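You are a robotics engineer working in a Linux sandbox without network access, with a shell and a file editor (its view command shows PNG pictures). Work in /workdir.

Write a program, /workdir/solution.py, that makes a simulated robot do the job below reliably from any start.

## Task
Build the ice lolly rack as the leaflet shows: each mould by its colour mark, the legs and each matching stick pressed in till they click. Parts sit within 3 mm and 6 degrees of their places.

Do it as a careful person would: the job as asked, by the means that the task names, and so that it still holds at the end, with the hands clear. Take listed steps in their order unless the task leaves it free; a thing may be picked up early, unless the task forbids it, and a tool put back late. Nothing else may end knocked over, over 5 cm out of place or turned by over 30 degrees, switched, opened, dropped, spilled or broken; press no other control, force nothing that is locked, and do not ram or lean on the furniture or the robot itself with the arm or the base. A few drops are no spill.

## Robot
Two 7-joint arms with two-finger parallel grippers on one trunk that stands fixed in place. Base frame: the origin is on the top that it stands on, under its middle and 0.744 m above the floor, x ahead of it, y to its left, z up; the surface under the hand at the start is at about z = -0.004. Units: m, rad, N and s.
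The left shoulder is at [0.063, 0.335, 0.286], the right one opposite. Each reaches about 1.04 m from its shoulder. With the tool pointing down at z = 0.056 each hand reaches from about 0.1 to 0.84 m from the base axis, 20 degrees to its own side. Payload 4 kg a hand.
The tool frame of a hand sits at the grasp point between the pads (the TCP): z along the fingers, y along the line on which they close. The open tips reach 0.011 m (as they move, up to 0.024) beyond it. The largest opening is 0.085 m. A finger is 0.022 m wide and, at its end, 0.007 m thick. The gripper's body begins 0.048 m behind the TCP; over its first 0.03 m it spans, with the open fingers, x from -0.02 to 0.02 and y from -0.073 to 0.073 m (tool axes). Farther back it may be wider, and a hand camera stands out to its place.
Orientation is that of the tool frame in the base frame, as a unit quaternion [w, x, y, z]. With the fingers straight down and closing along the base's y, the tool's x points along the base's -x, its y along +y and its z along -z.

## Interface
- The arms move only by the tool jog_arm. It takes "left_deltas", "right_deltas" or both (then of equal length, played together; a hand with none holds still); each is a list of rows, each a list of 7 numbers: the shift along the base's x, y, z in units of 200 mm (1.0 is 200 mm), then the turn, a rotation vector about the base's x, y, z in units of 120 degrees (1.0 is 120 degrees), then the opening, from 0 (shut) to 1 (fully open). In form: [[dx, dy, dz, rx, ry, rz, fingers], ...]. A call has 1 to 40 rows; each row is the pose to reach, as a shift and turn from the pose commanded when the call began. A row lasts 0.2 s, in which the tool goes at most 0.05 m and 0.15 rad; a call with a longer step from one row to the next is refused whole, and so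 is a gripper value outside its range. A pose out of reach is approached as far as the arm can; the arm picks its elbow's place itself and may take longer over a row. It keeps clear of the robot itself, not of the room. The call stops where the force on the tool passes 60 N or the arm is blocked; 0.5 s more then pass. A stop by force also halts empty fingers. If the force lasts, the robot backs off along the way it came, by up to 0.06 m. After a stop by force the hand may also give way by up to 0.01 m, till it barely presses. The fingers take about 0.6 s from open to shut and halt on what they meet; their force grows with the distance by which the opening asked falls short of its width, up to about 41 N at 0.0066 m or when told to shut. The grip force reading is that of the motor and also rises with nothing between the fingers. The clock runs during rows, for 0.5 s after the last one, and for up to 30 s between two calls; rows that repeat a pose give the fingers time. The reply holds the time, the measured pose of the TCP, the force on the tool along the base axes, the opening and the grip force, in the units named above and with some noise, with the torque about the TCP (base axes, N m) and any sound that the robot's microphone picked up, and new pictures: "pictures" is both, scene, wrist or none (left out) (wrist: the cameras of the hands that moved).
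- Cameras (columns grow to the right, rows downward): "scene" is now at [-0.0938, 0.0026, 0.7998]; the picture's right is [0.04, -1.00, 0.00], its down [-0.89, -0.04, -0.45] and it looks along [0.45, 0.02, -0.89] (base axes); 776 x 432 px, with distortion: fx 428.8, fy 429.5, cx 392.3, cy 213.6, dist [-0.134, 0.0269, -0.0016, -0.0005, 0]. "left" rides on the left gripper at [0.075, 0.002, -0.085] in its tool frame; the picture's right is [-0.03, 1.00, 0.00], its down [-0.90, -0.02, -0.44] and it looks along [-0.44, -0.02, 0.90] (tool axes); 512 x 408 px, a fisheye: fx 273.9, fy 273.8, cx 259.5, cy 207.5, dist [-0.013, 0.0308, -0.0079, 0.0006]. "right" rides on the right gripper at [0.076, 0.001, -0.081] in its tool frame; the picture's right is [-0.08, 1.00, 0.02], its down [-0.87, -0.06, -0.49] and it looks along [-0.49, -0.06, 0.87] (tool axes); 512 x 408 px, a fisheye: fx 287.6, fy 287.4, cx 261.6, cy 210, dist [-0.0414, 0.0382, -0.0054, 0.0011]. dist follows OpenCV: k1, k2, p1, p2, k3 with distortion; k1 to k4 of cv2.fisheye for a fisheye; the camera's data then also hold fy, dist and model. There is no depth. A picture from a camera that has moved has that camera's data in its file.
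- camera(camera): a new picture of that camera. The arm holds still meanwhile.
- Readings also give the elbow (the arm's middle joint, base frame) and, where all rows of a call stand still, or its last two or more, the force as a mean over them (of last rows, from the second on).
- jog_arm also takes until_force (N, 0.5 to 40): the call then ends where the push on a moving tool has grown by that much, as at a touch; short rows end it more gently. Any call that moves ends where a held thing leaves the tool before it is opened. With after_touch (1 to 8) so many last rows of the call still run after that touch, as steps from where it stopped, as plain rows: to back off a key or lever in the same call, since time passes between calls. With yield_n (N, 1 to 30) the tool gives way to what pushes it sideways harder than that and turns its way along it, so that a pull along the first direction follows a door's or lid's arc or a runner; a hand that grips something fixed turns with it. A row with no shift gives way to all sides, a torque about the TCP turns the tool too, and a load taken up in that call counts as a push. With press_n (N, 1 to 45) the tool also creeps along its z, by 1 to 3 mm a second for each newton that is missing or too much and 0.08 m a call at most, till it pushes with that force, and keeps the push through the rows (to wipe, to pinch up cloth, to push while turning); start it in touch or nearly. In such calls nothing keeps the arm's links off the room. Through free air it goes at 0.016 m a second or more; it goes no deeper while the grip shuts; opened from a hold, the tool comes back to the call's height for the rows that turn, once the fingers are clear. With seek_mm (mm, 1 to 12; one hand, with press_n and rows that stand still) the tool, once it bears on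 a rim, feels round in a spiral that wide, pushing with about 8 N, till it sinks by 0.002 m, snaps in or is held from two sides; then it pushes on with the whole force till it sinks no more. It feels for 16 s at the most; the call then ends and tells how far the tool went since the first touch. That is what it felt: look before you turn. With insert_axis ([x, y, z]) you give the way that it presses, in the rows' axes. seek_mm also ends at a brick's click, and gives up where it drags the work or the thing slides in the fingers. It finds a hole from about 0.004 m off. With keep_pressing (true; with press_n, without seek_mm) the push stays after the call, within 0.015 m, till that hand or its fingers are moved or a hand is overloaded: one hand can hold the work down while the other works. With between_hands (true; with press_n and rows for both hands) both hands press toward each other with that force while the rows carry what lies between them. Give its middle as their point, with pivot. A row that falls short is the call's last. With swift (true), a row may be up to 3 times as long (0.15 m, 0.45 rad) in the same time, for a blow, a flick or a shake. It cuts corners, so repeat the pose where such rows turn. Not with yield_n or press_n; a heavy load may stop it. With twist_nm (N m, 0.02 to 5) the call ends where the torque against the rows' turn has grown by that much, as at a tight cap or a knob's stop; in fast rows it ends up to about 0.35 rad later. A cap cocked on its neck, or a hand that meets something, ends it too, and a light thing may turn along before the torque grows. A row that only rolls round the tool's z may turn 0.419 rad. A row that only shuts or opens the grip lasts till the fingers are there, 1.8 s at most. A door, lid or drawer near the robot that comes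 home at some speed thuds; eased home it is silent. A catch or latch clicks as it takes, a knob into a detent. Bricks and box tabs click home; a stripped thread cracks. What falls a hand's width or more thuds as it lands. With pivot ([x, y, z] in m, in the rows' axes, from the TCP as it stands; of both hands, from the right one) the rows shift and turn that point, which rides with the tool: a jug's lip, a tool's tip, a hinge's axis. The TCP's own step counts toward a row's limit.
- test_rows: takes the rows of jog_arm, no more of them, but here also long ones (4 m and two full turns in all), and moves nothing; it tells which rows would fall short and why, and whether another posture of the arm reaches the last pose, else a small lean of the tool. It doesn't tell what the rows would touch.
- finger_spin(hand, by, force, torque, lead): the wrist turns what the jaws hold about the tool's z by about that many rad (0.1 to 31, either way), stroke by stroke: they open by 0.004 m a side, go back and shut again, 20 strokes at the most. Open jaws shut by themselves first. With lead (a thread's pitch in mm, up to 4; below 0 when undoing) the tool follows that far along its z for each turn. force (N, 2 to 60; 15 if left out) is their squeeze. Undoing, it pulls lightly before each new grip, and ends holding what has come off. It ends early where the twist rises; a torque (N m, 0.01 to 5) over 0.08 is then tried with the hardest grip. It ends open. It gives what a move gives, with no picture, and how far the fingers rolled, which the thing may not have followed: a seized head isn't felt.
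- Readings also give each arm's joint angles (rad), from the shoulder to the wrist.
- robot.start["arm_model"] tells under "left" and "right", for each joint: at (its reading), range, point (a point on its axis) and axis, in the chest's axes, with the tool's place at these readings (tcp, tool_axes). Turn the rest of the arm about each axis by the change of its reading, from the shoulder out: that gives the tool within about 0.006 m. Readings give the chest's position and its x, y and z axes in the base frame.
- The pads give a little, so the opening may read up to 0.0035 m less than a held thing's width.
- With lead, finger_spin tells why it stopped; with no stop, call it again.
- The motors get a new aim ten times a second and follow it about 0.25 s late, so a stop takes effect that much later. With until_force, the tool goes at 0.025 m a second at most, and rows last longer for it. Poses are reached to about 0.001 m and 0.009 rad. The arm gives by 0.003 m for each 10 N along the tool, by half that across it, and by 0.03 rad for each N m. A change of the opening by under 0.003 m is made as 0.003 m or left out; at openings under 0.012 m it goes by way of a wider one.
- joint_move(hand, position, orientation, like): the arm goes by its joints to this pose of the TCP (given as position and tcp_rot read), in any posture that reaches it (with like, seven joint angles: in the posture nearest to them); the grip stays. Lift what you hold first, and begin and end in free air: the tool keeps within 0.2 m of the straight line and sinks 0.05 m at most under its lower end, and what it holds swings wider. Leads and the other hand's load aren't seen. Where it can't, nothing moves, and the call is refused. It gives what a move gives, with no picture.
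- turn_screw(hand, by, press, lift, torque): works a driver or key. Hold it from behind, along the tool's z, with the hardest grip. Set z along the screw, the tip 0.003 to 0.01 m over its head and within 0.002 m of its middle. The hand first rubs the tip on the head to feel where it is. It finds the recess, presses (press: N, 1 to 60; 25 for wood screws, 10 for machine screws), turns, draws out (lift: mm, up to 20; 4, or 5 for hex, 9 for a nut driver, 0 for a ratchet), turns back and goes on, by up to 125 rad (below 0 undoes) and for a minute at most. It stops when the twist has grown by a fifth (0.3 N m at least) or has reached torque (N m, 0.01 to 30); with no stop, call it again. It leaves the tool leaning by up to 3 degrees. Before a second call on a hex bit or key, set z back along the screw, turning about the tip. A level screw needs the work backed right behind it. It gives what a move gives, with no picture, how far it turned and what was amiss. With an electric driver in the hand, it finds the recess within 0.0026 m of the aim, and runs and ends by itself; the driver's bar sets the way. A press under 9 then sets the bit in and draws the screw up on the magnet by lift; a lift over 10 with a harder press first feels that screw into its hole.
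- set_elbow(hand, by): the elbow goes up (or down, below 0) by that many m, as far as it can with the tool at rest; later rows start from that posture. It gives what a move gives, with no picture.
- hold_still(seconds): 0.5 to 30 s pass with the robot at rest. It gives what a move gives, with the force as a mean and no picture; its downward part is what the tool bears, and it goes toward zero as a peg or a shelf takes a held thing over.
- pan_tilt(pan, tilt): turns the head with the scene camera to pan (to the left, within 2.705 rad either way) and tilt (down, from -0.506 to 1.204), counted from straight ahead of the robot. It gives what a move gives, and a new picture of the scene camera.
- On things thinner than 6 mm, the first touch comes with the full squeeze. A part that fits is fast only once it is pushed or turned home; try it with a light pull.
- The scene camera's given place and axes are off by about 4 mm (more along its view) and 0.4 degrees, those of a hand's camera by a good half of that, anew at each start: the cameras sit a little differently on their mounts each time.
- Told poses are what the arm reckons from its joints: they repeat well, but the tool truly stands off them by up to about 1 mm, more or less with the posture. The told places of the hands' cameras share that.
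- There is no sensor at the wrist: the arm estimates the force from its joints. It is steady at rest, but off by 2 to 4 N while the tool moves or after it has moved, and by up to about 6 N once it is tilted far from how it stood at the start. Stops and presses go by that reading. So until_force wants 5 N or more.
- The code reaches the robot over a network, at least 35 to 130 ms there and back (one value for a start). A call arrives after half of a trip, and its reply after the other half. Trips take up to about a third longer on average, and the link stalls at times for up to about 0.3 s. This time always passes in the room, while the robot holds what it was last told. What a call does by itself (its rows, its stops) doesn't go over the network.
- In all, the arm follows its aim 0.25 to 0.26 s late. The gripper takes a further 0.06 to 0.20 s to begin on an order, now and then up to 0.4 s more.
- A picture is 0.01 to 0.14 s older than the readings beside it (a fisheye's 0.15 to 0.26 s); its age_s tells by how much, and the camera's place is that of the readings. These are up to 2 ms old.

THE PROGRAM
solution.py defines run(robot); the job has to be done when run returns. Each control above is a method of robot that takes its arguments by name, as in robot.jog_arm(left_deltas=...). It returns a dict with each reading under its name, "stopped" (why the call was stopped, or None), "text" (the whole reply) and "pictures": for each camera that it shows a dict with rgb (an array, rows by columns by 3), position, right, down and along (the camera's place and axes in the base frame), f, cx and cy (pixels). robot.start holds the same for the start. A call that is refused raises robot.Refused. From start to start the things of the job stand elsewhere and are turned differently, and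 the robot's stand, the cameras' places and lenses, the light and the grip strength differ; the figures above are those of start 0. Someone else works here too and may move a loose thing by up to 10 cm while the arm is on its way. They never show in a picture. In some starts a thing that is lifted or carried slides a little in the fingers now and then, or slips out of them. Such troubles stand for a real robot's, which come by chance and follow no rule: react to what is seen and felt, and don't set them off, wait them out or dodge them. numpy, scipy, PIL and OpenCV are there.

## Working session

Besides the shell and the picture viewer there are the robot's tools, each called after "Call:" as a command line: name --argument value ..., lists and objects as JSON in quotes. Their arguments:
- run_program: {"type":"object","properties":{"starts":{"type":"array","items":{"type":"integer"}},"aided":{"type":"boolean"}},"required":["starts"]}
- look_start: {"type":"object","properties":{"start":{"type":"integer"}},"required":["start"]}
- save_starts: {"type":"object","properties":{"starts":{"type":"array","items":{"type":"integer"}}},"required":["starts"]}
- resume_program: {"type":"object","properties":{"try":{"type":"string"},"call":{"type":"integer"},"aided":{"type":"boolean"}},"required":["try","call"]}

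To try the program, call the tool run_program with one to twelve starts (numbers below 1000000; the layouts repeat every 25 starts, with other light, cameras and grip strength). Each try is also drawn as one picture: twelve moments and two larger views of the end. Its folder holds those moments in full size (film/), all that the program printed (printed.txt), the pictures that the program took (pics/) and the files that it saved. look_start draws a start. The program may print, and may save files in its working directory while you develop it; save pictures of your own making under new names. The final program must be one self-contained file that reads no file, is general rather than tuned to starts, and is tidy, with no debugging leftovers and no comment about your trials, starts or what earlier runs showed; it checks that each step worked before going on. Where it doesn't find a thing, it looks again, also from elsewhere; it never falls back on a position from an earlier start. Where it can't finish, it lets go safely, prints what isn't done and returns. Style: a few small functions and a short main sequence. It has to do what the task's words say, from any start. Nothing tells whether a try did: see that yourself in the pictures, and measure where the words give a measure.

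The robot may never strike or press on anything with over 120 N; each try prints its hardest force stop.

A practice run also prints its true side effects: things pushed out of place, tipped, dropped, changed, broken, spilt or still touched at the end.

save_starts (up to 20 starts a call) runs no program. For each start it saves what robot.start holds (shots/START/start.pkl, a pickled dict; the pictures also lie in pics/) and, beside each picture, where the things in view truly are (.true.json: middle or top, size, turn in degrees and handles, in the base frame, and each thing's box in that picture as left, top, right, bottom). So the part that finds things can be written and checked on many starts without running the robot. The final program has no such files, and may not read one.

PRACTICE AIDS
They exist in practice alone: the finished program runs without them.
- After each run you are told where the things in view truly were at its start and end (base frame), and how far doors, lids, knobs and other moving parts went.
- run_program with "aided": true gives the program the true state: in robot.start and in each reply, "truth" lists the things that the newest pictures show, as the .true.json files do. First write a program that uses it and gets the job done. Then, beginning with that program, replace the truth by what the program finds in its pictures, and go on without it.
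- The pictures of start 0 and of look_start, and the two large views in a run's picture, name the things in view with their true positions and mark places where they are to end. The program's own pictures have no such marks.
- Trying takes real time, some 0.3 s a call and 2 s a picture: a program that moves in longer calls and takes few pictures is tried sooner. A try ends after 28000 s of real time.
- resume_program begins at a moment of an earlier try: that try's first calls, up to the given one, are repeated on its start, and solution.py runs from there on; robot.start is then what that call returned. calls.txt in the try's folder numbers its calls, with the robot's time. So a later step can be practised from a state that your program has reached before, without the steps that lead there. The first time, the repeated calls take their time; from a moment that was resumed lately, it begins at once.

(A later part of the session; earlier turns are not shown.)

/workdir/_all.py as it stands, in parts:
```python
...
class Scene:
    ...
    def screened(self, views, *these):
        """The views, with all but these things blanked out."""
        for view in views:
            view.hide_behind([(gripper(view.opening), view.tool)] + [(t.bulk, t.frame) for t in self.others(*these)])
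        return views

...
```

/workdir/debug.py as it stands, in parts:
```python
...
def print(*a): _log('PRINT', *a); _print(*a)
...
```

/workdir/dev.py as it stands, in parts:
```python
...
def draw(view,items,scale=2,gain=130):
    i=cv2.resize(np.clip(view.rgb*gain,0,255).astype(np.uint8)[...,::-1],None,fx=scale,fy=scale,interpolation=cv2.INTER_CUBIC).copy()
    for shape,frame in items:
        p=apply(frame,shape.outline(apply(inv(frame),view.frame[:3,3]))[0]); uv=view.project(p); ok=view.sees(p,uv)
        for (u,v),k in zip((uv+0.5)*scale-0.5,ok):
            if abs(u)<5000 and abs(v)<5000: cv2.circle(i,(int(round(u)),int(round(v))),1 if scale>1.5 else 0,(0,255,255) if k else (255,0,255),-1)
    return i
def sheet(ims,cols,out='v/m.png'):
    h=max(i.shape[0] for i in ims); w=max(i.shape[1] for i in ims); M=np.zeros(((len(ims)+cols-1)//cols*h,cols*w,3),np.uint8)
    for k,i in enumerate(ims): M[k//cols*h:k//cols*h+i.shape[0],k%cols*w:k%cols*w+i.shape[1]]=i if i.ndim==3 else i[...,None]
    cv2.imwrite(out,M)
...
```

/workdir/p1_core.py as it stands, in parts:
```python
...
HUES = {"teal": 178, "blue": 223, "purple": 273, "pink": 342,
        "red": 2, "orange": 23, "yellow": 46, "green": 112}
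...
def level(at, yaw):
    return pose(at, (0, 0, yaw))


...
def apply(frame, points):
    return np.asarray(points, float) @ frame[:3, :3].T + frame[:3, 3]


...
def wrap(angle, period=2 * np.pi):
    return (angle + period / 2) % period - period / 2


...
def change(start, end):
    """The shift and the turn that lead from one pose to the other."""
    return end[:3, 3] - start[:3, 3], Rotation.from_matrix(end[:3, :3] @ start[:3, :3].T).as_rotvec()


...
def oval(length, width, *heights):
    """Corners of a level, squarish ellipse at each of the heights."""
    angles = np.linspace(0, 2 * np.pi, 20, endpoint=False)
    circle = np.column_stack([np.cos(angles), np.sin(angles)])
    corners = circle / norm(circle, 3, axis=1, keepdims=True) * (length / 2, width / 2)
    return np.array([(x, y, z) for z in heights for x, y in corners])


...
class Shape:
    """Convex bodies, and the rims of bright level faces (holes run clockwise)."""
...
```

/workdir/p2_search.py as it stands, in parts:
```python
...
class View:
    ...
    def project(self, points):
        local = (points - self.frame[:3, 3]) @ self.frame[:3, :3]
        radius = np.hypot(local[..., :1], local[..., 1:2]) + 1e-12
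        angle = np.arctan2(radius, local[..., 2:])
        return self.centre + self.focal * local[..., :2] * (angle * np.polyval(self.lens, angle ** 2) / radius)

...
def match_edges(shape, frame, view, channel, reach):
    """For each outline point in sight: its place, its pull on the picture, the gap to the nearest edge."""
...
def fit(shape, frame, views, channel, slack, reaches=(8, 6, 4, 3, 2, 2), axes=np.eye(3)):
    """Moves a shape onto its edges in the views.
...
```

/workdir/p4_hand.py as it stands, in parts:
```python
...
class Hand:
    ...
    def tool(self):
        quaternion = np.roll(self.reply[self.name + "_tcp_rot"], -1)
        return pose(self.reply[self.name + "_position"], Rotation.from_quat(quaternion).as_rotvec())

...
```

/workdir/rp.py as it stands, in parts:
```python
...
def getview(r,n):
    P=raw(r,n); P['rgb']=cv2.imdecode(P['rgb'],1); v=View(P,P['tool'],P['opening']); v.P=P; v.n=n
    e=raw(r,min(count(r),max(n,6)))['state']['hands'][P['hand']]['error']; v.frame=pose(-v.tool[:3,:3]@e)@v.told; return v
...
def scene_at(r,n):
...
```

Call:
run_program --starts '[108,101]' --aided true

```text
start 108: the program ran to its end; ended at 639 s after 326 calls; force stops 0; side effects: none; picture: runs/014_start108/film.png
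truly, at the start (base frame, m): rack plate middle [0.185, -0.135, 0.027], turned 6.0 degrees; red mould middle [0.48, -0.158, 0.054], turned -91.0 degrees; orange mould middle [0.398, -0.159, 0.054], turned -97.0 degrees; yellow mould middle [0.482, -0.283, 0.054], turned 91.0 degrees; green mould middle [0.397, -0.097, 0.054], turned -89.0 degrees; teal mould middle [0.401, -0.285, 0.054], turned 91.0 degrees; blue mould middle [0.547, -0.177, 0.049], turned -87.0 degrees; purple mould middle [0.399, -0.222, 0.054], turned 86.0 degrees; pink mould middle [0.483, 0.021, 0.049], turned 123.0 degrees; rack leg middle [0.261, 0.468, 0.054], turned -2.0 degrees; rack leg middle [0.263, 0.364, 0.054], turned -130.0 degrees; red stick middle [0.372, 0.449, 0.065], turned 111.0 degrees; orange stick middle [0.426, 0.284, 0.065], turned 111.0 degrees; yellow stick middle [0.415, 0.596, 0.016], turned 158.0 degrees; green stick middle [0.375, 0.386, 0.065], turned -70.0 degrees; teal stick middle [0.512, 0.402, 0.016], turned -3.0 degrees
truly, at the end (base frame, m): rack plate middle [0.346, 0.1, 0.109], turned -89.0 degrees; red mould middle [0.305, 0.18, 0.068], turned -88.0 degrees; orange mould middle [0.308, 0.127, 0.068], turned -88.0 degrees; yellow mould middle [0.309, 0.072, 0.068], turned 90.0 degrees; green mould middle [0.311, 0.018, 0.068], turned -89.0 degrees; teal mould middle [0.383, 0.183, 0.068], turned 93.0 degrees; blue mould middle [0.384, 0.128, 0.068], turned -97.0 degrees; purple mould middle [0.385, 0.074, 0.068], turned 91.0 degrees; pink mould middle [0.386, 0.02, 0.068], turned 91.0 degrees; rack leg middle [0.344, 0.219, 0.055], turned -89.0 degrees; rack leg middle [0.349, -0.021, 0.055], turned -89.0 degrees; red stick middle [0.372, 0.449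, 0.065], turned 111.0 degrees; orange stick middle [0.426, 0.284, 0.065], turned 111.0 degrees; yellow stick middle [0.415, 0.596, 0.016], turned 158.0 degrees; green stick middle [0.375, 0.386, 0.065], turned -70.0 degrees; teal stick middle [0.175, 0.105, 0.016], turned -12.0 degrees
the fingers missed the teal stick; trying again
the fingers missed the teal stick; trying again
the fingers missed the teal stick; trying again
the fingers missed the teal stick; trying again
the fingers missed the teal stick; trying again
stopped, as the fingers missed the teal stick; not built in: teal stick, blue stick, purple stick, pink stick, red stick, orange stick, yellow stick, green stick

start 101: the program ran to its end; ended at 591 s after 294 calls; force stops 0; side effects: lo blue stick is still touched; picture: runs/014_start101/film.png
truly, at the start (base frame, m): rack plate middle [0.174, -0.115, 0.021], turned -103.0 degrees; red mould middle [0.384, -0.215, 0.05], turned -97.0 degrees; orange mould middle [0.456, -0.103, 0.05], turned -90.0 degrees; yellow mould middle [0.444, -0.347, 0.045], turned -114.0 degrees; green mould middle [0.456, -0.159, 0.05], turned 103.0 degrees; teal mould middle [0.354, -0.345, 0.045], turned -129.0 degrees; blue mould middle [0.383, -0.103, 0.05], turned 89.0 degrees; purple mould middle [0.456, -0.215, 0.05], turned -90.0 degrees; pink mould middle [0.383, -0.159, 0.05], turned 90.0 degrees; rack leg middle [0.256, 0.489, 0.049], turned 88.0 degrees; rack leg middle [0.257, 0.416, 0.049], turned -176.0 degrees; red stick middle [0.432, 0.339, 0.059], turned 92.0 degrees; orange stick middle [0.363, 0.399, 0.059], turned -88.0 degrees; yellow stick middle [0.403, 0.584, 0.016], turned -175.0 degrees; green stick middle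 [0.366, 0.455, 0.059], turned 106.0 degrees; teal stick middle [0.435, 0.395, 0.059], turned -90.0 degrees
truly, at the end (base frame, m): rack plate middle [0.355, 0.112, 0.099], turned -58.0 degrees; red mould middle [0.288, 0.155, 0.062], turned -58.0 degrees; orange mould middle [0.314, 0.114, 0.062], turned -58.0 degrees; yellow mould middle [0.339, 0.073, 0.062], turned -58.0 degrees; green mould middle [0.365, 0.033, 0.062], turned 121.0 degrees; teal mould middle [0.345, 0.191, 0.062], turned -58.0 degrees; blue mould middle [0.371, 0.151, 0.062], turned 121.0 degrees; purple mould middle [0.395, 0.109, 0.062], turned -58.0 degrees; pink mould middle [0.422, 0.069, 0.062], turned 122.0 degrees; rack leg middle [0.297, 0.202, 0.05], turned 122.0 degrees; rack leg middle [0.411, 0.021, 0.05], turned 122.0 degrees; red stick middle [0.432, 0.339, 0.059], turned 92.0 degrees; orange stick middle [0.363, 0.399, 0.059], turned -88.0 degrees; yellow stick middle [0.403, 0.584, 0.016], turned -175.0 degrees; green stick middle [0.366, 0.455, 0.059], turned 106.0 degrees; teal stick middle [0.346, 0.192, 0.099], turned -58.0 degrees
the left arm did not get where it should; trying again
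the left arm did not get where it should; trying again
the left arm did not get where it should; trying again
the left arm did not get where it should; trying again
the left arm did not get where it should; trying again
stopped, as the left arm did not get where it should; not built in: blue stick, purple stick, pink stick, red stick, orange stick, yellow stick, green stick
```

```bash
cd /workdir && sed -n '/BUILD_IN plate/,/BUILD_IN purple mould/p' runs/014_start108/log.txt | cut -c1-200; sed -n '/BUILD_IN teal stick/,$p' runs/014_start108/log.txt | head -40| cut -c1-200
```

```text
[94 215] BUILD_IN plate
[94 215]   grip plate right (187.3,-134.3,47.6 yaw -174.1 tilt 177.4) w 6.3 cost 0.57 crowd 0.17 passes False at [ 0. -0.  6.] 0.1s
[98 227]   view 22 right (187.9,-134.2,211.0 yaw -173.9 tilt 177.5)
[98 227]   fit confirm plate sup 0.99 seen 744 moved [ 0.4 -0.9 -1.1] [ 0.1  0.5 -0.1] err [ 1.1 -0.7 -1. ] dyaw -0.1 truetilt 7 age 0
[98 227]   grip plate right (187.9,-135.3,46.5 yaw -174.2 tilt 176.9) w 6.3 cost 0.58 crowd 0.17 passes False at [ 0. -0.  6.] 0.0s
[102 234]    right {'until_force': 8} pos [0.1877, -0.135, 0.0462] F [0.8, -0.6, 1.2] open 0.0166 heard None None
[103 236]   grasped plate 0.0064 expected 0.0063
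[105 240] SEAT right
[107 245]   view 23 right (345.3,95.8,169.4 yaw 91.1 tilt 170.3)
[107 245]   fit line_up plate sup 0.83 seen 407 moved [ 0.  -0.5  1.1] [-0.1 -0.  -0. ] err [ 0.3 -0.9  0.5] dyaw 0.0 truetilt 1 age 0
[107 245]   fit line_up base sup 0.00 seen 0 moved [0. 0. 0.] [0. 0. 0.] 
[109 247]    right {'until_force': 6} pos [0.3448, 0.0967, 0.1401] F [1.3, -0.7, 1.8] open 0.0064 heard None TOUCH
[110 251]    right {'press_n': 10, 'seek_mm': 5} pos [0.3457, 0.0945, 0.1285] F [-1.3, -0.8, 1.9] open 0.0064 heard None it sank and bears again, or is held from two sides
[113 255] BUILD_IN teal mould
[113 255]   grip teal mould right (400.7,-283.2,116.9 yaw 1.4 tilt 180.0) w 27.4 cost 0.11 crowd 0.98 passes False at [  0.   0. -15.] 0.1s
[115 261]   view 24 right (400.5,-282.9,210.7 yaw 1.6 tilt 179.8)
[115 261]   fit confirm teal mould sup 0.41 seen 106 moved [ 2.2 -1.1 -0.4] [0. 0. 5.] err [2.  0.7 0.7] dyaw 5.4 truetilt 0 age 0
[115 261]   grip teal mould right (403.0,-284.3,116.6 yaw 6.4 tilt 180.0) w 27.4 cost 0.10 crowd 0.99 passes False at [  0.  -0. -15.] 0.3s
[119 268]    right {'until_force': 8} pos [0.4023, -0.2844, 0.1166] F [0.8, 0.2, 1.2] open 0.0381 heard None None
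[120 269]   grasped teal mould 0.0272 expected 0.0274
[122 272] SEAT right
[125 279]   view 25 right (380.9,182.6,242.1 yaw 1.3 tilt 179.8)
[125 279]   fit line_up teal mould sup 0.64 seen 54 moved [-3.1 -0.1 -0.6] [-0.   0.2 -0. ] err [-2.1  0.5  0.8] dyaw -1.7 truetilt 0 age 0
[125 279]   fit line_up plate sup 0.83 seen 484 moved [-1.1 -0.3  0. ] [ 0.   0.  -0.2] err [-2.4  0.3 -1.5] dyaw -0.0 truetilt 0 age 0
[127 283]    right {'until_force': 6} pos [0.3833, 0.1822, 0.1728] F [0.0, 0.5, 1.9] open 0.0272 heard None None
[128 286]    right {'until_force': 6} pos [0.3832, 0.1822, 0.131] F [-0.8, -0.9, 1.6] open 0.0272 heard None TOUCH
[131 290] BUILD_IN blue mould
[131 290]   grip blue mould right (545.7,-176.8,112.8 yaw -0.6 tilt 179.9) w 27.4 cost 0.13 crowd 0.00 passes False at [  0.   0. -15.] 0.0s
[133 294]   view 26 right (545.2,-176.8,210.6 yaw -0.5 tilt 179.7)
[133 294]   fit confirm blue mould sup 0.58 seen 94 moved [ 1.  -1.7 -0.2] [ 0.  -0.  12.9] err [-0.2 -1.6  1.7] dyaw 9.3 truetilt 0 age 0
[133 294]   grip blue mould right (546.7,-178.5,112.6 yaw 12.3 tilt 179.9) w 27.4 cost 0.10 crowd 0.00 passes False at [  0.   0. -15.] 0.1s
[137 301]    right {'until_force': 8} pos [0.5468, -0.1786, 0.1127] F [0.3, -3.4, 1.9] open 0.0378 heard None None
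[138 303]   grasped blue mould 0.0288 expected 0.0274
[140 306] SEAT right
[142 310]   view 27 right (380.7,127.2,242.4 yaw 1.3 tilt 179.7)
[142 310]   fit line_up blue mould sup 0.64 seen 77 moved [-0.9 -0.  -0.8] [-0.   0.7  0. ] err [-2.8 -0.6  0.6] dyaw 9.3 truetilt 1 age 0
[142 310]   fit line_up plate sup 0.84 seen 368 moved [0.3 0.3 0. ] [0. 0. 0.] err [-2.1  0.6 -1.5] dyaw -0.0 truetilt 0 age 0
[144 314]    right {'until_force': 6} pos [0.3825, 0.1277, 0.173] F [-0.4, -1.5, 0.6] open 0.0288 heard None None
[145 317]    right {'until_force': 6} pos [0.3826, 0.1278, 0.1316] F [-1.4, -0.6, 1.1] open 0.0285 heard None TOUCH
[148 321] BUILD_IN purple mould
[250 501] BUILD_IN teal stick
[250 501]   grip teal stick left (551.8,400.0,20.8 yaw -3.6 tilt 180.0) w 23.2 cost 2.50 crowd 0.00 passes False at [-0. -7. 34.] 0.6s
[253 509]   view 40 left (551.2,400.4,210.8 yaw -3.7 tilt 179.7)
[253 509]   fit confirm teal stick sup 0.68 seen 136 moved [-1.1  0.2  0.3] [-0.  -0.1  0.3] err [-2.   0.7  1.2] dyaw -0.3 truetilt 106 age 0
[253 509]   grip teal stick left (550.7,400.4,21.1 yaw -3.2 tilt 180.0) w 23.2 cost 2.50 crowd 0.00 passes False at [-0. -7. 34.] 0.5s
[254 510]    set_elbow left [0.2782, 0.313, 0.6458] -> [0.278, 0.3129, 0.6449] [0. 0. 0.] None
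[257 514]    set_elbow left [0.2782, 0.312, 0.6449] -> [0.2782, 0.312, 0.6449] [0. 0. 0.] None
[259 517]    set_elbow left [0.3398, 0.3178, 0.5999] -> [0.3329, 0.3609, 0.605] [0.5 0.2 0.4] None
[260 520]    left {'until_force': 8} pos [0.551, 0.4001, 0.0214] F [-1.7, 0.0, 0.8] open 0.0326 heard None None
[261 521]   grasped teal stick 0.025 expected 0.0232
[262 524]    left {'until_force': 10} pos [0.5951, 0.4024, 0.0311] F [-1.7, 0.6, 0.4] open 0.025 heard None None
[264 528] LAY_DOWN left
[267 536]    left {'until_force': 6} pos [0.2068, 0.0966, 0.0377] F [-1.2, 0.3, -0.3] open 0.025 heard None TOUCH
[269 538]   grip teal stick left (138.1,100.3,56.2 yaw -3.1 tilt 180.0) w 14.7 cost 0.12 crowd 0.00 passes True at [ -0.  -9. -37.] 0.1s
[271 542]   view 41 left (137.5,100.8,211.2 yaw -3.0 tilt 179.9)
[271 542]   fit confirm teal stick sup 0.60 seen 153 moved [10.9  5.1 -0.2] [-0.1 -0.2 -8.8] err [ 1.9  0.5 17. ] dyaw 0.1 truetilt 106 age 0
[271 542]   grip teal stick left (149.8,111.3,55.9 yaw -11.9 tilt 180.0) w 14.7 cost 0.10 crowd 0.00 passes True at [  0.  -9. -37.] 0.1s
[275 549]    left {'until_force': 8} pos [0.1494, 0.1115, 0.0556] F [-1.3, 0.4, 0.7] open 0.0253 heard None None
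[277 552] PRINT the fingers missed the teal stick; trying again
[278 554] BUILD_IN teal stick
[278 554]   grip teal stick left (157.7,109.6,53.5 yaw -11.9 tilt 180.0) w 14.7 cost 0.18 crowd 0.00 passes True at [  0.  -9. -29.] 0.1s
[280 556]   view 42 left (157.8,109.7,211.3 yaw -12.0 tilt 179.7)
[280 556]   fit confirm teal stick sup 0.58 seen 155 moved [ 1.5 -0.1 -0.1] [-0. -0.  0.] err [ 3.3  0.4 16.9] dyaw 0.1 truetilt 106 age 0
[280 556]   grip teal stick left (159.1,109.5,53.4 yaw -11.9 tilt 180.0) w 14.7 cost 0.18 crowd 0.00 passes True at [  0.  -9. -29.] 0.1s
[284 561]    set_elbow left [0.151, 0.256, 0.6901] -> [0.1509, 0.257, 0.6902] [0.3 0.  0.1] None
[285 564]    left {'until_force': 8} pos [0.159, 0.1097, 0.0533] F [-1.3, -0.8, 1.0] open 0.0253 heard None None
[287 567] PRINT the fingers missed the teal stick; trying again
[288 569] BUILD_IN teal stick
[288 569]   grip teal stick left (143.3,112.8,58.3 yaw -11.9 tilt 180.0) w 14.7 cost 0.26 crowd 0.00 passes True at [  0.  -9. -46.] 0.1s
[290 571]   view 43 left (143.9,112.4,211.3 yaw -11.9 tilt 179.8)
[290 571]   fit confirm teal stick sup 0.58 seen 153 moved [-1.2  0.2 -0.1] [-0.1 -0.1  0.1] err [ 2.2  0.6 16.8] dyaw 0.2 truetilt 106 age 0
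[290 571]   grip teal stick left (155.3,110.2,55.1 yaw -11.8 tilt 167.4) w 14.7 cost 0.32 crowd 0.00 passes True at [  0.  -9. -37.] 0.1s
[294 577]    set_elbow left [0.1931, 0.2541, 0.6781] -> [0.1631, 0.2371, 0.683] [ 0.1 -0.1  0.2] None
[295 580]    left {'until_force': 8} pos [0.1553, 0.1099, 0.055] F [-1.8, -0.2, 0.6] open 0.0243 heard None None
[297 583] PRINT the fingers missed the teal stick; trying again
[298 585] BUILD_IN teal stick
[298 585]   grip teal stick left (147.4,111.8,57.5 yaw -11.8 tilt 167.4) w 14.7 cost 0.48 crowd 0.00 passes True at [  0.  -9. -46.] 0.2s
[300 587]   view 44 left (147.6,112.0,211.5 yaw -11.9 tilt 167.3)
[300 587]   fit confirm teal stick sup 0.56 seen 157 moved [ 1.  -0.2 -0.1] [ 0.   0.  -0.2] err [ 3.2  0.4 16.7] dyaw 0.0 truetilt 106 age 0
[300 587]   grip teal stick left (143.2,112.9,58.1 yaw -12.0 tilt 180.0) w 14.7 cost 0.26 crowd 0.00 passes True at [  0.  -9. -46.] 0.1s
```

```bash
cd /workdir && sed -n '/BUILD_IN teal stick/,$p' runs/014_start101/log.txt | head -36| cut -c1-400; grep set_elbow runs/014_start101/log.txt | head -8
```

```text
[251 517] BUILD_IN teal stick
[251 517]   grip teal stick left (435.5,395.8,102.5 yaw 0.0 tilt 179.3) w 9.7 cost 0.12 crowd 0.00 passes False at [-0. -0. 11.] 0.1s
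[254 524]   view 40 left (434.8,395.4,214.3 yaw -0.0 tilt 179.5)
[254 524]   fit confirm teal stick sup 0.85 seen 55 moved [ 0.1 -0.   0.7] [ 0.   0.2 -0.1] err [ 0.1  0.5 -0.5] dyaw -0.1 truetilt 0 age 0
[254 524]   grip teal stick left (435.7,395.7,103.1 yaw -0.1 tilt 179.1) w 9.7 cost 0.12 crowd 0.00 passes False at [-0. -0. 11.] 0.0s
[258 531]    left {'until_force': 8} pos [0.4358, 0.3954, 0.1029] F [2.4, 0.7, 3.4] open 0.0199 heard None None
[259 533]   grasped teal stick 0.0097 expected 0.0097
[261 536] SEAT left
[263 540]   view 41 left (344.9,190.5,234.2 yaw 32.2 tilt 179.8)
[263 540]   fit line_up teal stick sup 0.38 seen 29 moved [ 0.5  0.3 -0.3] [-0.  0. -0.] err [0.4 0.8 5.5] dyaw 0.2 truetilt 1 age 0
[263 540]   fit line_up plate sup 0.82 seen 107 moved [0.1 1.7 0. ] [0.  0.  0.4] err [-0.5  0.9 -1. ] dyaw 0.4 truetilt 0 age 0
[265 543]    left {'until_force': 8} pos [0.344, 0.1912, 0.1774] F [1.5, -0.6, 2.0] open 0.0097 heard None TOUCH
[266 546]    left {'press_n': 40} pos [0.3458, 0.1917, 0.1492] F [0.9, 3.4, 35.9] open 0.0097 heard snap None
[268 549]    SHORT left want (345.8,191.7,209.2 yaw 32.2 tilt 179.4) got (343.0,191.5,196.0 yaw 32.2 tilt 179.8) [0.433, 0.164, -0.017, 2.079, 0.002, 0.897, -1.012] ["left joints allow a turn about the tool's z of: [5.585, -2.094]"]
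[270 552] BUILD_IN blue stick
[270 552]   grip blue stick left (296.7,569.0,37.7 yaw 40.0 tilt 180.0) w 13.0 cost 0.01 crowd 0.01 passes True at [  0.  -9. -33.] 0.1s
[272 557]   view 42 left (296.6,568.9,214.3 yaw 40.1 tilt 179.9)
[272 557]   fit confirm blue stick sup 0.67 seen 135 moved [ 0.1  1.4 -0.1] [-0.1  0.1 -0.4] 
[272 557]   grip blue stick left (296.7,570.6,37.6 yaw 39.6 tilt 180.0) w 13.0 cost 0.01 crowd 0.00 passes True at [  0.  -9. -33.] 0.1s
[276 563]    set_elbow left [0.231, 0.412, 0.6621] -> [0.2039, 0.4369, 0.6671] [ 0.4  0.3 -0.2] None
[277 566]    left {'until_force': 8} pos [0.2963, 0.5707, 0.0377] F [0.9, 0.3, 1.8] open 0.0222 heard None None
[278 567]   grasped blue stick 0.0129 expected 0.013
[279 569]    left {'until_force': 10} pos [0.2968, 0.5707, 0.0474] F [0.8, -1.1, 0.8] open 0.0129 heard None None
[281 573] HAND_OVER
[284 581]    SHORT left want (390.0,-160.0,340.0 yaw 124.1 tilt 73.8) got (350.2,153.5,322.8 yaw 5.0 tilt 119.5) [-0.974, -0.197, -0.517, 2.534, -1.351, 1.19, 1.562] ['left hand out of reach, approached as far as the arm can: row 2 (row 2: joint 4 at its end (1 is at the shoulder); short by 0.016 m and 0.052 rad)', "left joints allow a turn about the tool's z of: [1.396, -4.538]"]
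[284 581] PRINT the left arm did not get where it should; trying again
[284 581] BUILD_IN blue stick
[284 581] SEAT left
[285 582]    set_elbow left [0.0072, 0.263, 0.698] -> [0.0072, 0.263, 0.698] [0. 0. 0.] None
[286 584]    SHORT left want (362.1,163.2,160.3 yaw 122.4 tilt 73.8) got (350.2,153.6,322.8 yaw 4.4 tilt 119.3) [-1.222, -0.22, -0.696, 2.531, -1.34, 1.272, 1.6] ['left hand out of reach, approached as far as the arm can: row 2 (row 2: joint 4 at its end (1 is at the shoulder); short by 0.002 m and 0.087 rad)', "left joints allow a turn about the tool's z of: [1.396, -4.712]"]
[286 584] PRINT the left arm did not get where it should; trying again
[286 584] BUILD_IN blue stick
[286 584] SEAT left
[287 584]    set_elbow left [0.0208, 0.242, 0.6958] -> [0.0208, 0.242, 0.6958] [ 0.   0.  -0.1] None
[288 586]    SHORT left want (362.1,163.2,160.3 yaw 122.4 tilt 73.8) got (350.3,153.8,322.4 yaw 4.9 tilt 118.8) [-1.405, -0.246, -0.817, 2.534, -1.335, 1.346, 1.63] ['left hand out of reach, approached as far as the arm can: row 2 (row 2: joint 4 at its end (1 is at the shoulder); short by 0.002 m and 0.087 rad)', "left joints allow a turn about the tool's z of: [1.396, -4.712]"]
[288 586] PRINT the left arm did not get where it should; trying again
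[3 9]    set_elbow left [0.206, 0.5291, 0.6272] -> [0.1442, 0.398, 0.6928] [-0.1 -0.1  0.1] None
[31 73]    set_elbow left [0.1861, 0.246, 0.6791] -> [0.1842, 0.2682, 0.6829] [ 0.3 -0.3  0. ] None
[35 80]    set_elbow left [0.2742, 0.2689, 0.6429] -> [0.2551, 0.3189, 0.6589] [ 0.8  0.4 -0.3] None
[39 86]    set_elbow left [0.251, 0.3469, 0.6599] -> [0.2369, 0.366, 0.6659] [-0.1  0.4  0. ] None
[41 88]    set_elbow left [0.208, 0.3589, 0.6791] -> [0.2079, 0.359, 0.6781] [-0.1  0.1 -0.5] None
[44 93]    set_elbow left [0.1541, 0.349, 0.6962] -> [0.1541, 0.349, 0.6962] [0. 0. 0.] None
[51 108]    set_elbow right [0.223, -0.253, 0.6659] -> [0.223, -0.253, 0.6659] [0. 0. 0.] None
[70 172]    set_elbow left [0.1889, 0.3741, 0.6841] -> [0.1889, 0.3741, 0.6841] [-0.1  0.   0. ] None
```

```bash
cd /workdir && cat >> rp.py <<'E'
def crop(v,items,at,half=60,scale=4,gain=130):
    i=draw(v,items,scale,gain); u,w=(v.project(np.array(at))*scale).astype(int); h=int(half*scale)
    i=cv2.copyMakeBorder(i,h,h,h,h,cv2.BORDER_CONSTANT); u=np.clip(u,0,512*scale-1); w=np.clip(w,0,408*scale-1); return i[int(w):int(w)+2*h,int(u):int(u)+2*h][::-1,::-1]
def truth_of(v,name):
    ts=[t for t in v.P['truth'] or [] if name in t['name']]; return ts[0] if ts else None
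E
cat > t14.py <<'E'
from rp import *
r='014_start108'; ims=[]
for k,c in enumerate(list(HUES)[:4]):
    for n in (24+2*k,25+2*k):
        v=getview(r,n); sc=scene_at(r,n); m=sc.get(c+' mould'); t=truth_of(v,m.name)
        F=level(np.add(t['centre'],(0,0,.05*sc.size)),np.radians(t['yaw']+90)); sc.screened([v],m)
        ims.append(crop(v,[(m.look,F)],apply(F,(0,0,-.03)),*((50,4.5) if n%2==0 else (75,3))))
sheet(ims[::2]+ims[1::2],4)
E
python t14.py
```

```text
(no output)
```

View /workdir/v/m.png

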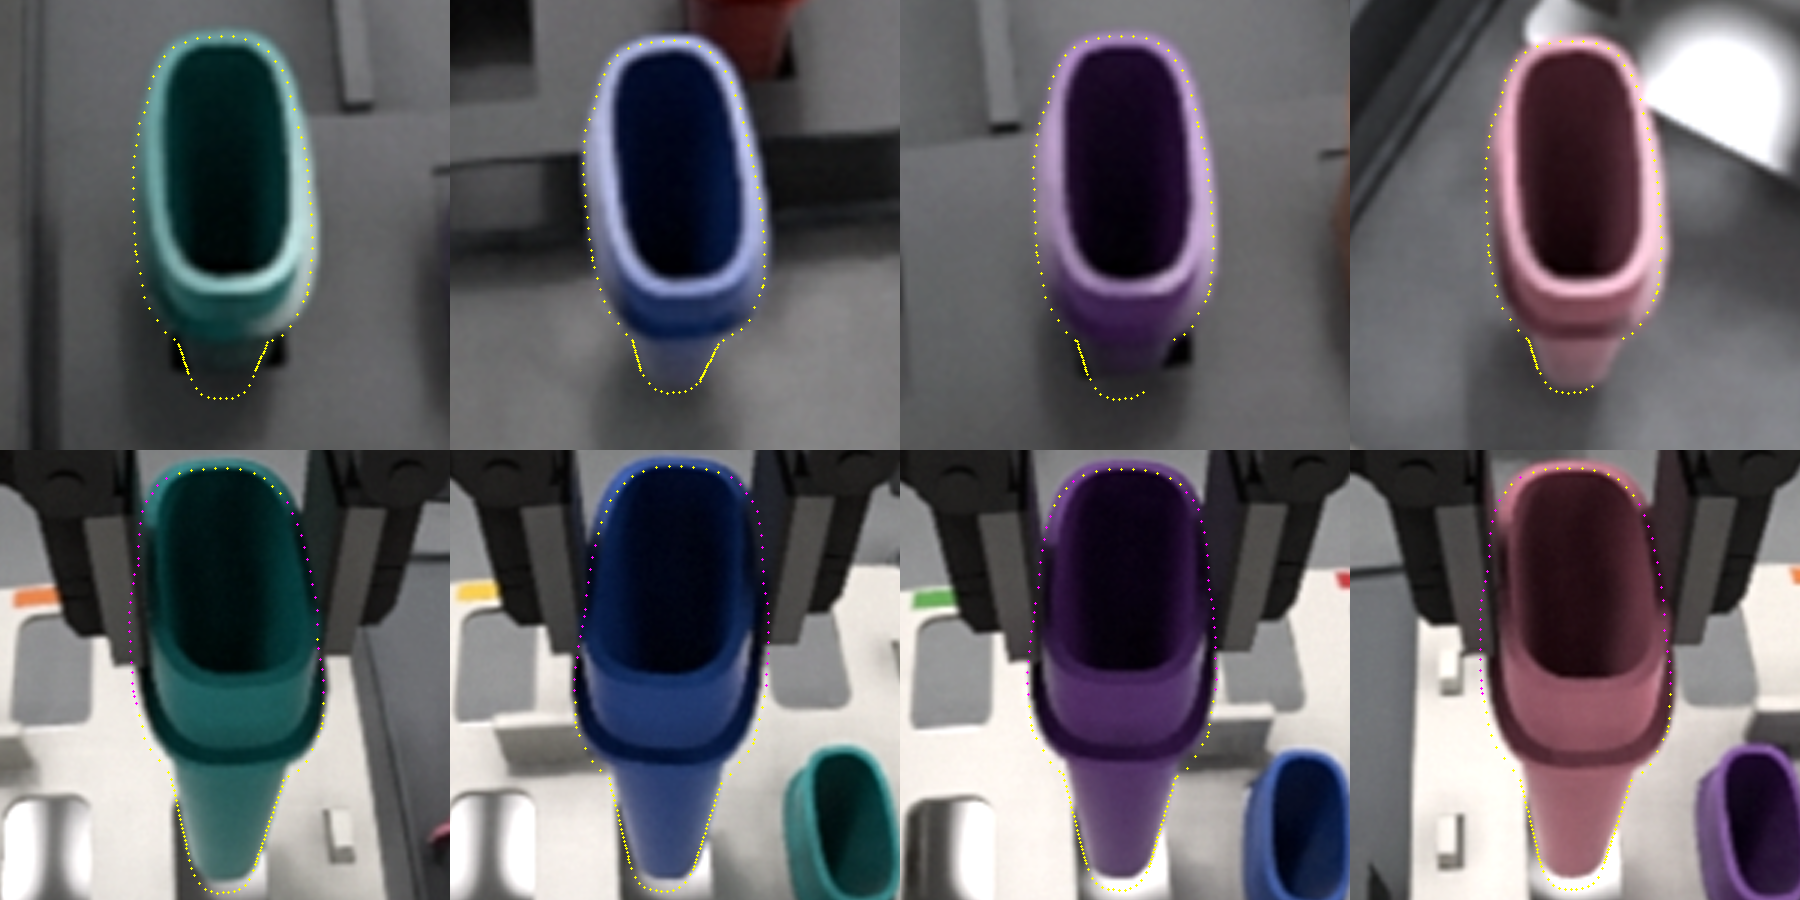

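```bash
cd /workdir && cat > t15.py <<'E'
from rp import *
data=[]
for r in ('014_start108','014_start101'):
  for k,c in enumerate(list(HUES)):
    for n in (24+2*k,25+2*k):
        v=getview(r,n); sc=scene_at(r,n); m=sc.get(c+' mould'); t=truth_of(v,m.name)
        F=level(np.add(t['centre'],(0,0,.05*sc.size)),np.radians(t['yaw']+90)); sc.screened([v],m); data.append((v,F,sc.size,n%2,m.frame))
for L in (42,43,44,45):
  for W in (20,21,22,23):
    ms=[fit(Shape(s,rims=[oval(L,W,0)]),F,[v],'dark',(.004,.004,.0,0,0,.15,0)) for v,F,s,h,_ in data]
    g=[np.exp(-(match_edges(Shape(s,rims=[oval(L,W,0)]),m.frame,v,'dark',3)[2]/.7)**2).mean() for m,(v,F,s,h,_) in zip(ms,data)]
    print(L,W,np.mean(g[::2]).round(2),np.mean(g[1::2]).round(2),end=' | ')
  print()
for v,F,s,h,G in data:
    m=fit(Shape(s,rims=[oval(43.5,21.5,0)]),G,[v],'dark',(.004,.004,.001,0,0,.15,0),(12,8,6,4,3,2,2)); d,r=change(F,m.frame); print(h,round(m.support,2),(d@v.tool[:3,:3]*1e3).round(1),wrap(np.degrees(r[2]),180).round(1),end='\n' if h else '   ')
E
python t15.py
```

```text
42 20 0.28 0.43 | 42 21 0.66 0.37 | 42 22 0.64 0.41 | 42 23 0.4 0.41 | 
43 20 0.46 0.48 | 43 21 0.85 0.55 | 43 22 0.76 0.67 | 43 23 0.47 0.58 | 
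44 20 0.51 0.55 | 44 21 0.84 0.74 | 44 22 0.66 0.65 | 44 23 0.34 0.51 | 
45 20 0.45 0.47 | 45 21 0.7 0.48 | 45 22 0.47 0.41 | 45 23 0.17 0.51 | 
0 0.84 [-0.8 -0.7 -0.8] -0.1   1 0.74 [-1.4 -0.6 -1.2] -0.1
0 0.84 [-0.2 -0.5 -1.5] -0.5   1 0.61 [-1.2 -2.3 -1.2] 13.2
0 0.84 [ 0.2 -0.4 -1.9] -0.5   1 0.66 [-0.1 -1.5 -2.3] 5.3
0 0.84 [ 0.3 -0.6 -2.6] 0.1   1 0.75 [-0.2 -1.  -1.9] 0.2
0 0.84 [-0.  -1.  -3.1] -0.1   1 0.76 [-0.3  0.3 -2.2] -0.1
0 0.84 [-0.4 -0.4 -1.8] -0.2   1 0.74 [-1.2 -0.9 -1.3] 0.0
0 0.84 [ 0.2 -0.5 -2.3] 0.1   1 0.74 [-0.4 -0.1 -2. ] -0.7
0 0.84 [-0.9 -1.1 -1.8] -0.6   1 0.72 [-1.4  0.6 -1. ] -0.1
0 0.83 [ 0.6  0.3 -3.5] -0.3   1 0.66 [ 1.5 -0.3 -4.2] -3.3
0 0.83 [-0.9  0.2 -0.6] 0.2   1 0.68 [-1.6 -0.8 -0.7] 0.4
0 0.83 [ 0.1 -0.2 -1.9] 0.3   1 0.71 [-0.1  0.3 -1.3] -0.8
0 0.83 [ 0.1  0.4 -2.5] 0.1   1 0.68 [-2.   0.2  1.9] -0.2
0 0.83 [-0.8  0.2 -2.3] -0.5   1 0.68 [ 0.7  0.3 -2.4] -0.6
0 0.83 [-1.1 -0.2 -1. ] 0.2   1 0.7 [-0.9  0.5 -1.4] -0.7
0 0.83 [-0.1  0.1 -4.1] 0.2   1 0.7 [ 1.2  1.2 -4.2] 3.1
0 0.83 [-0.4 -0.1 -1.9] 0.2   1 0.7 [-1.3  0.6 -0.1] -0.0
```

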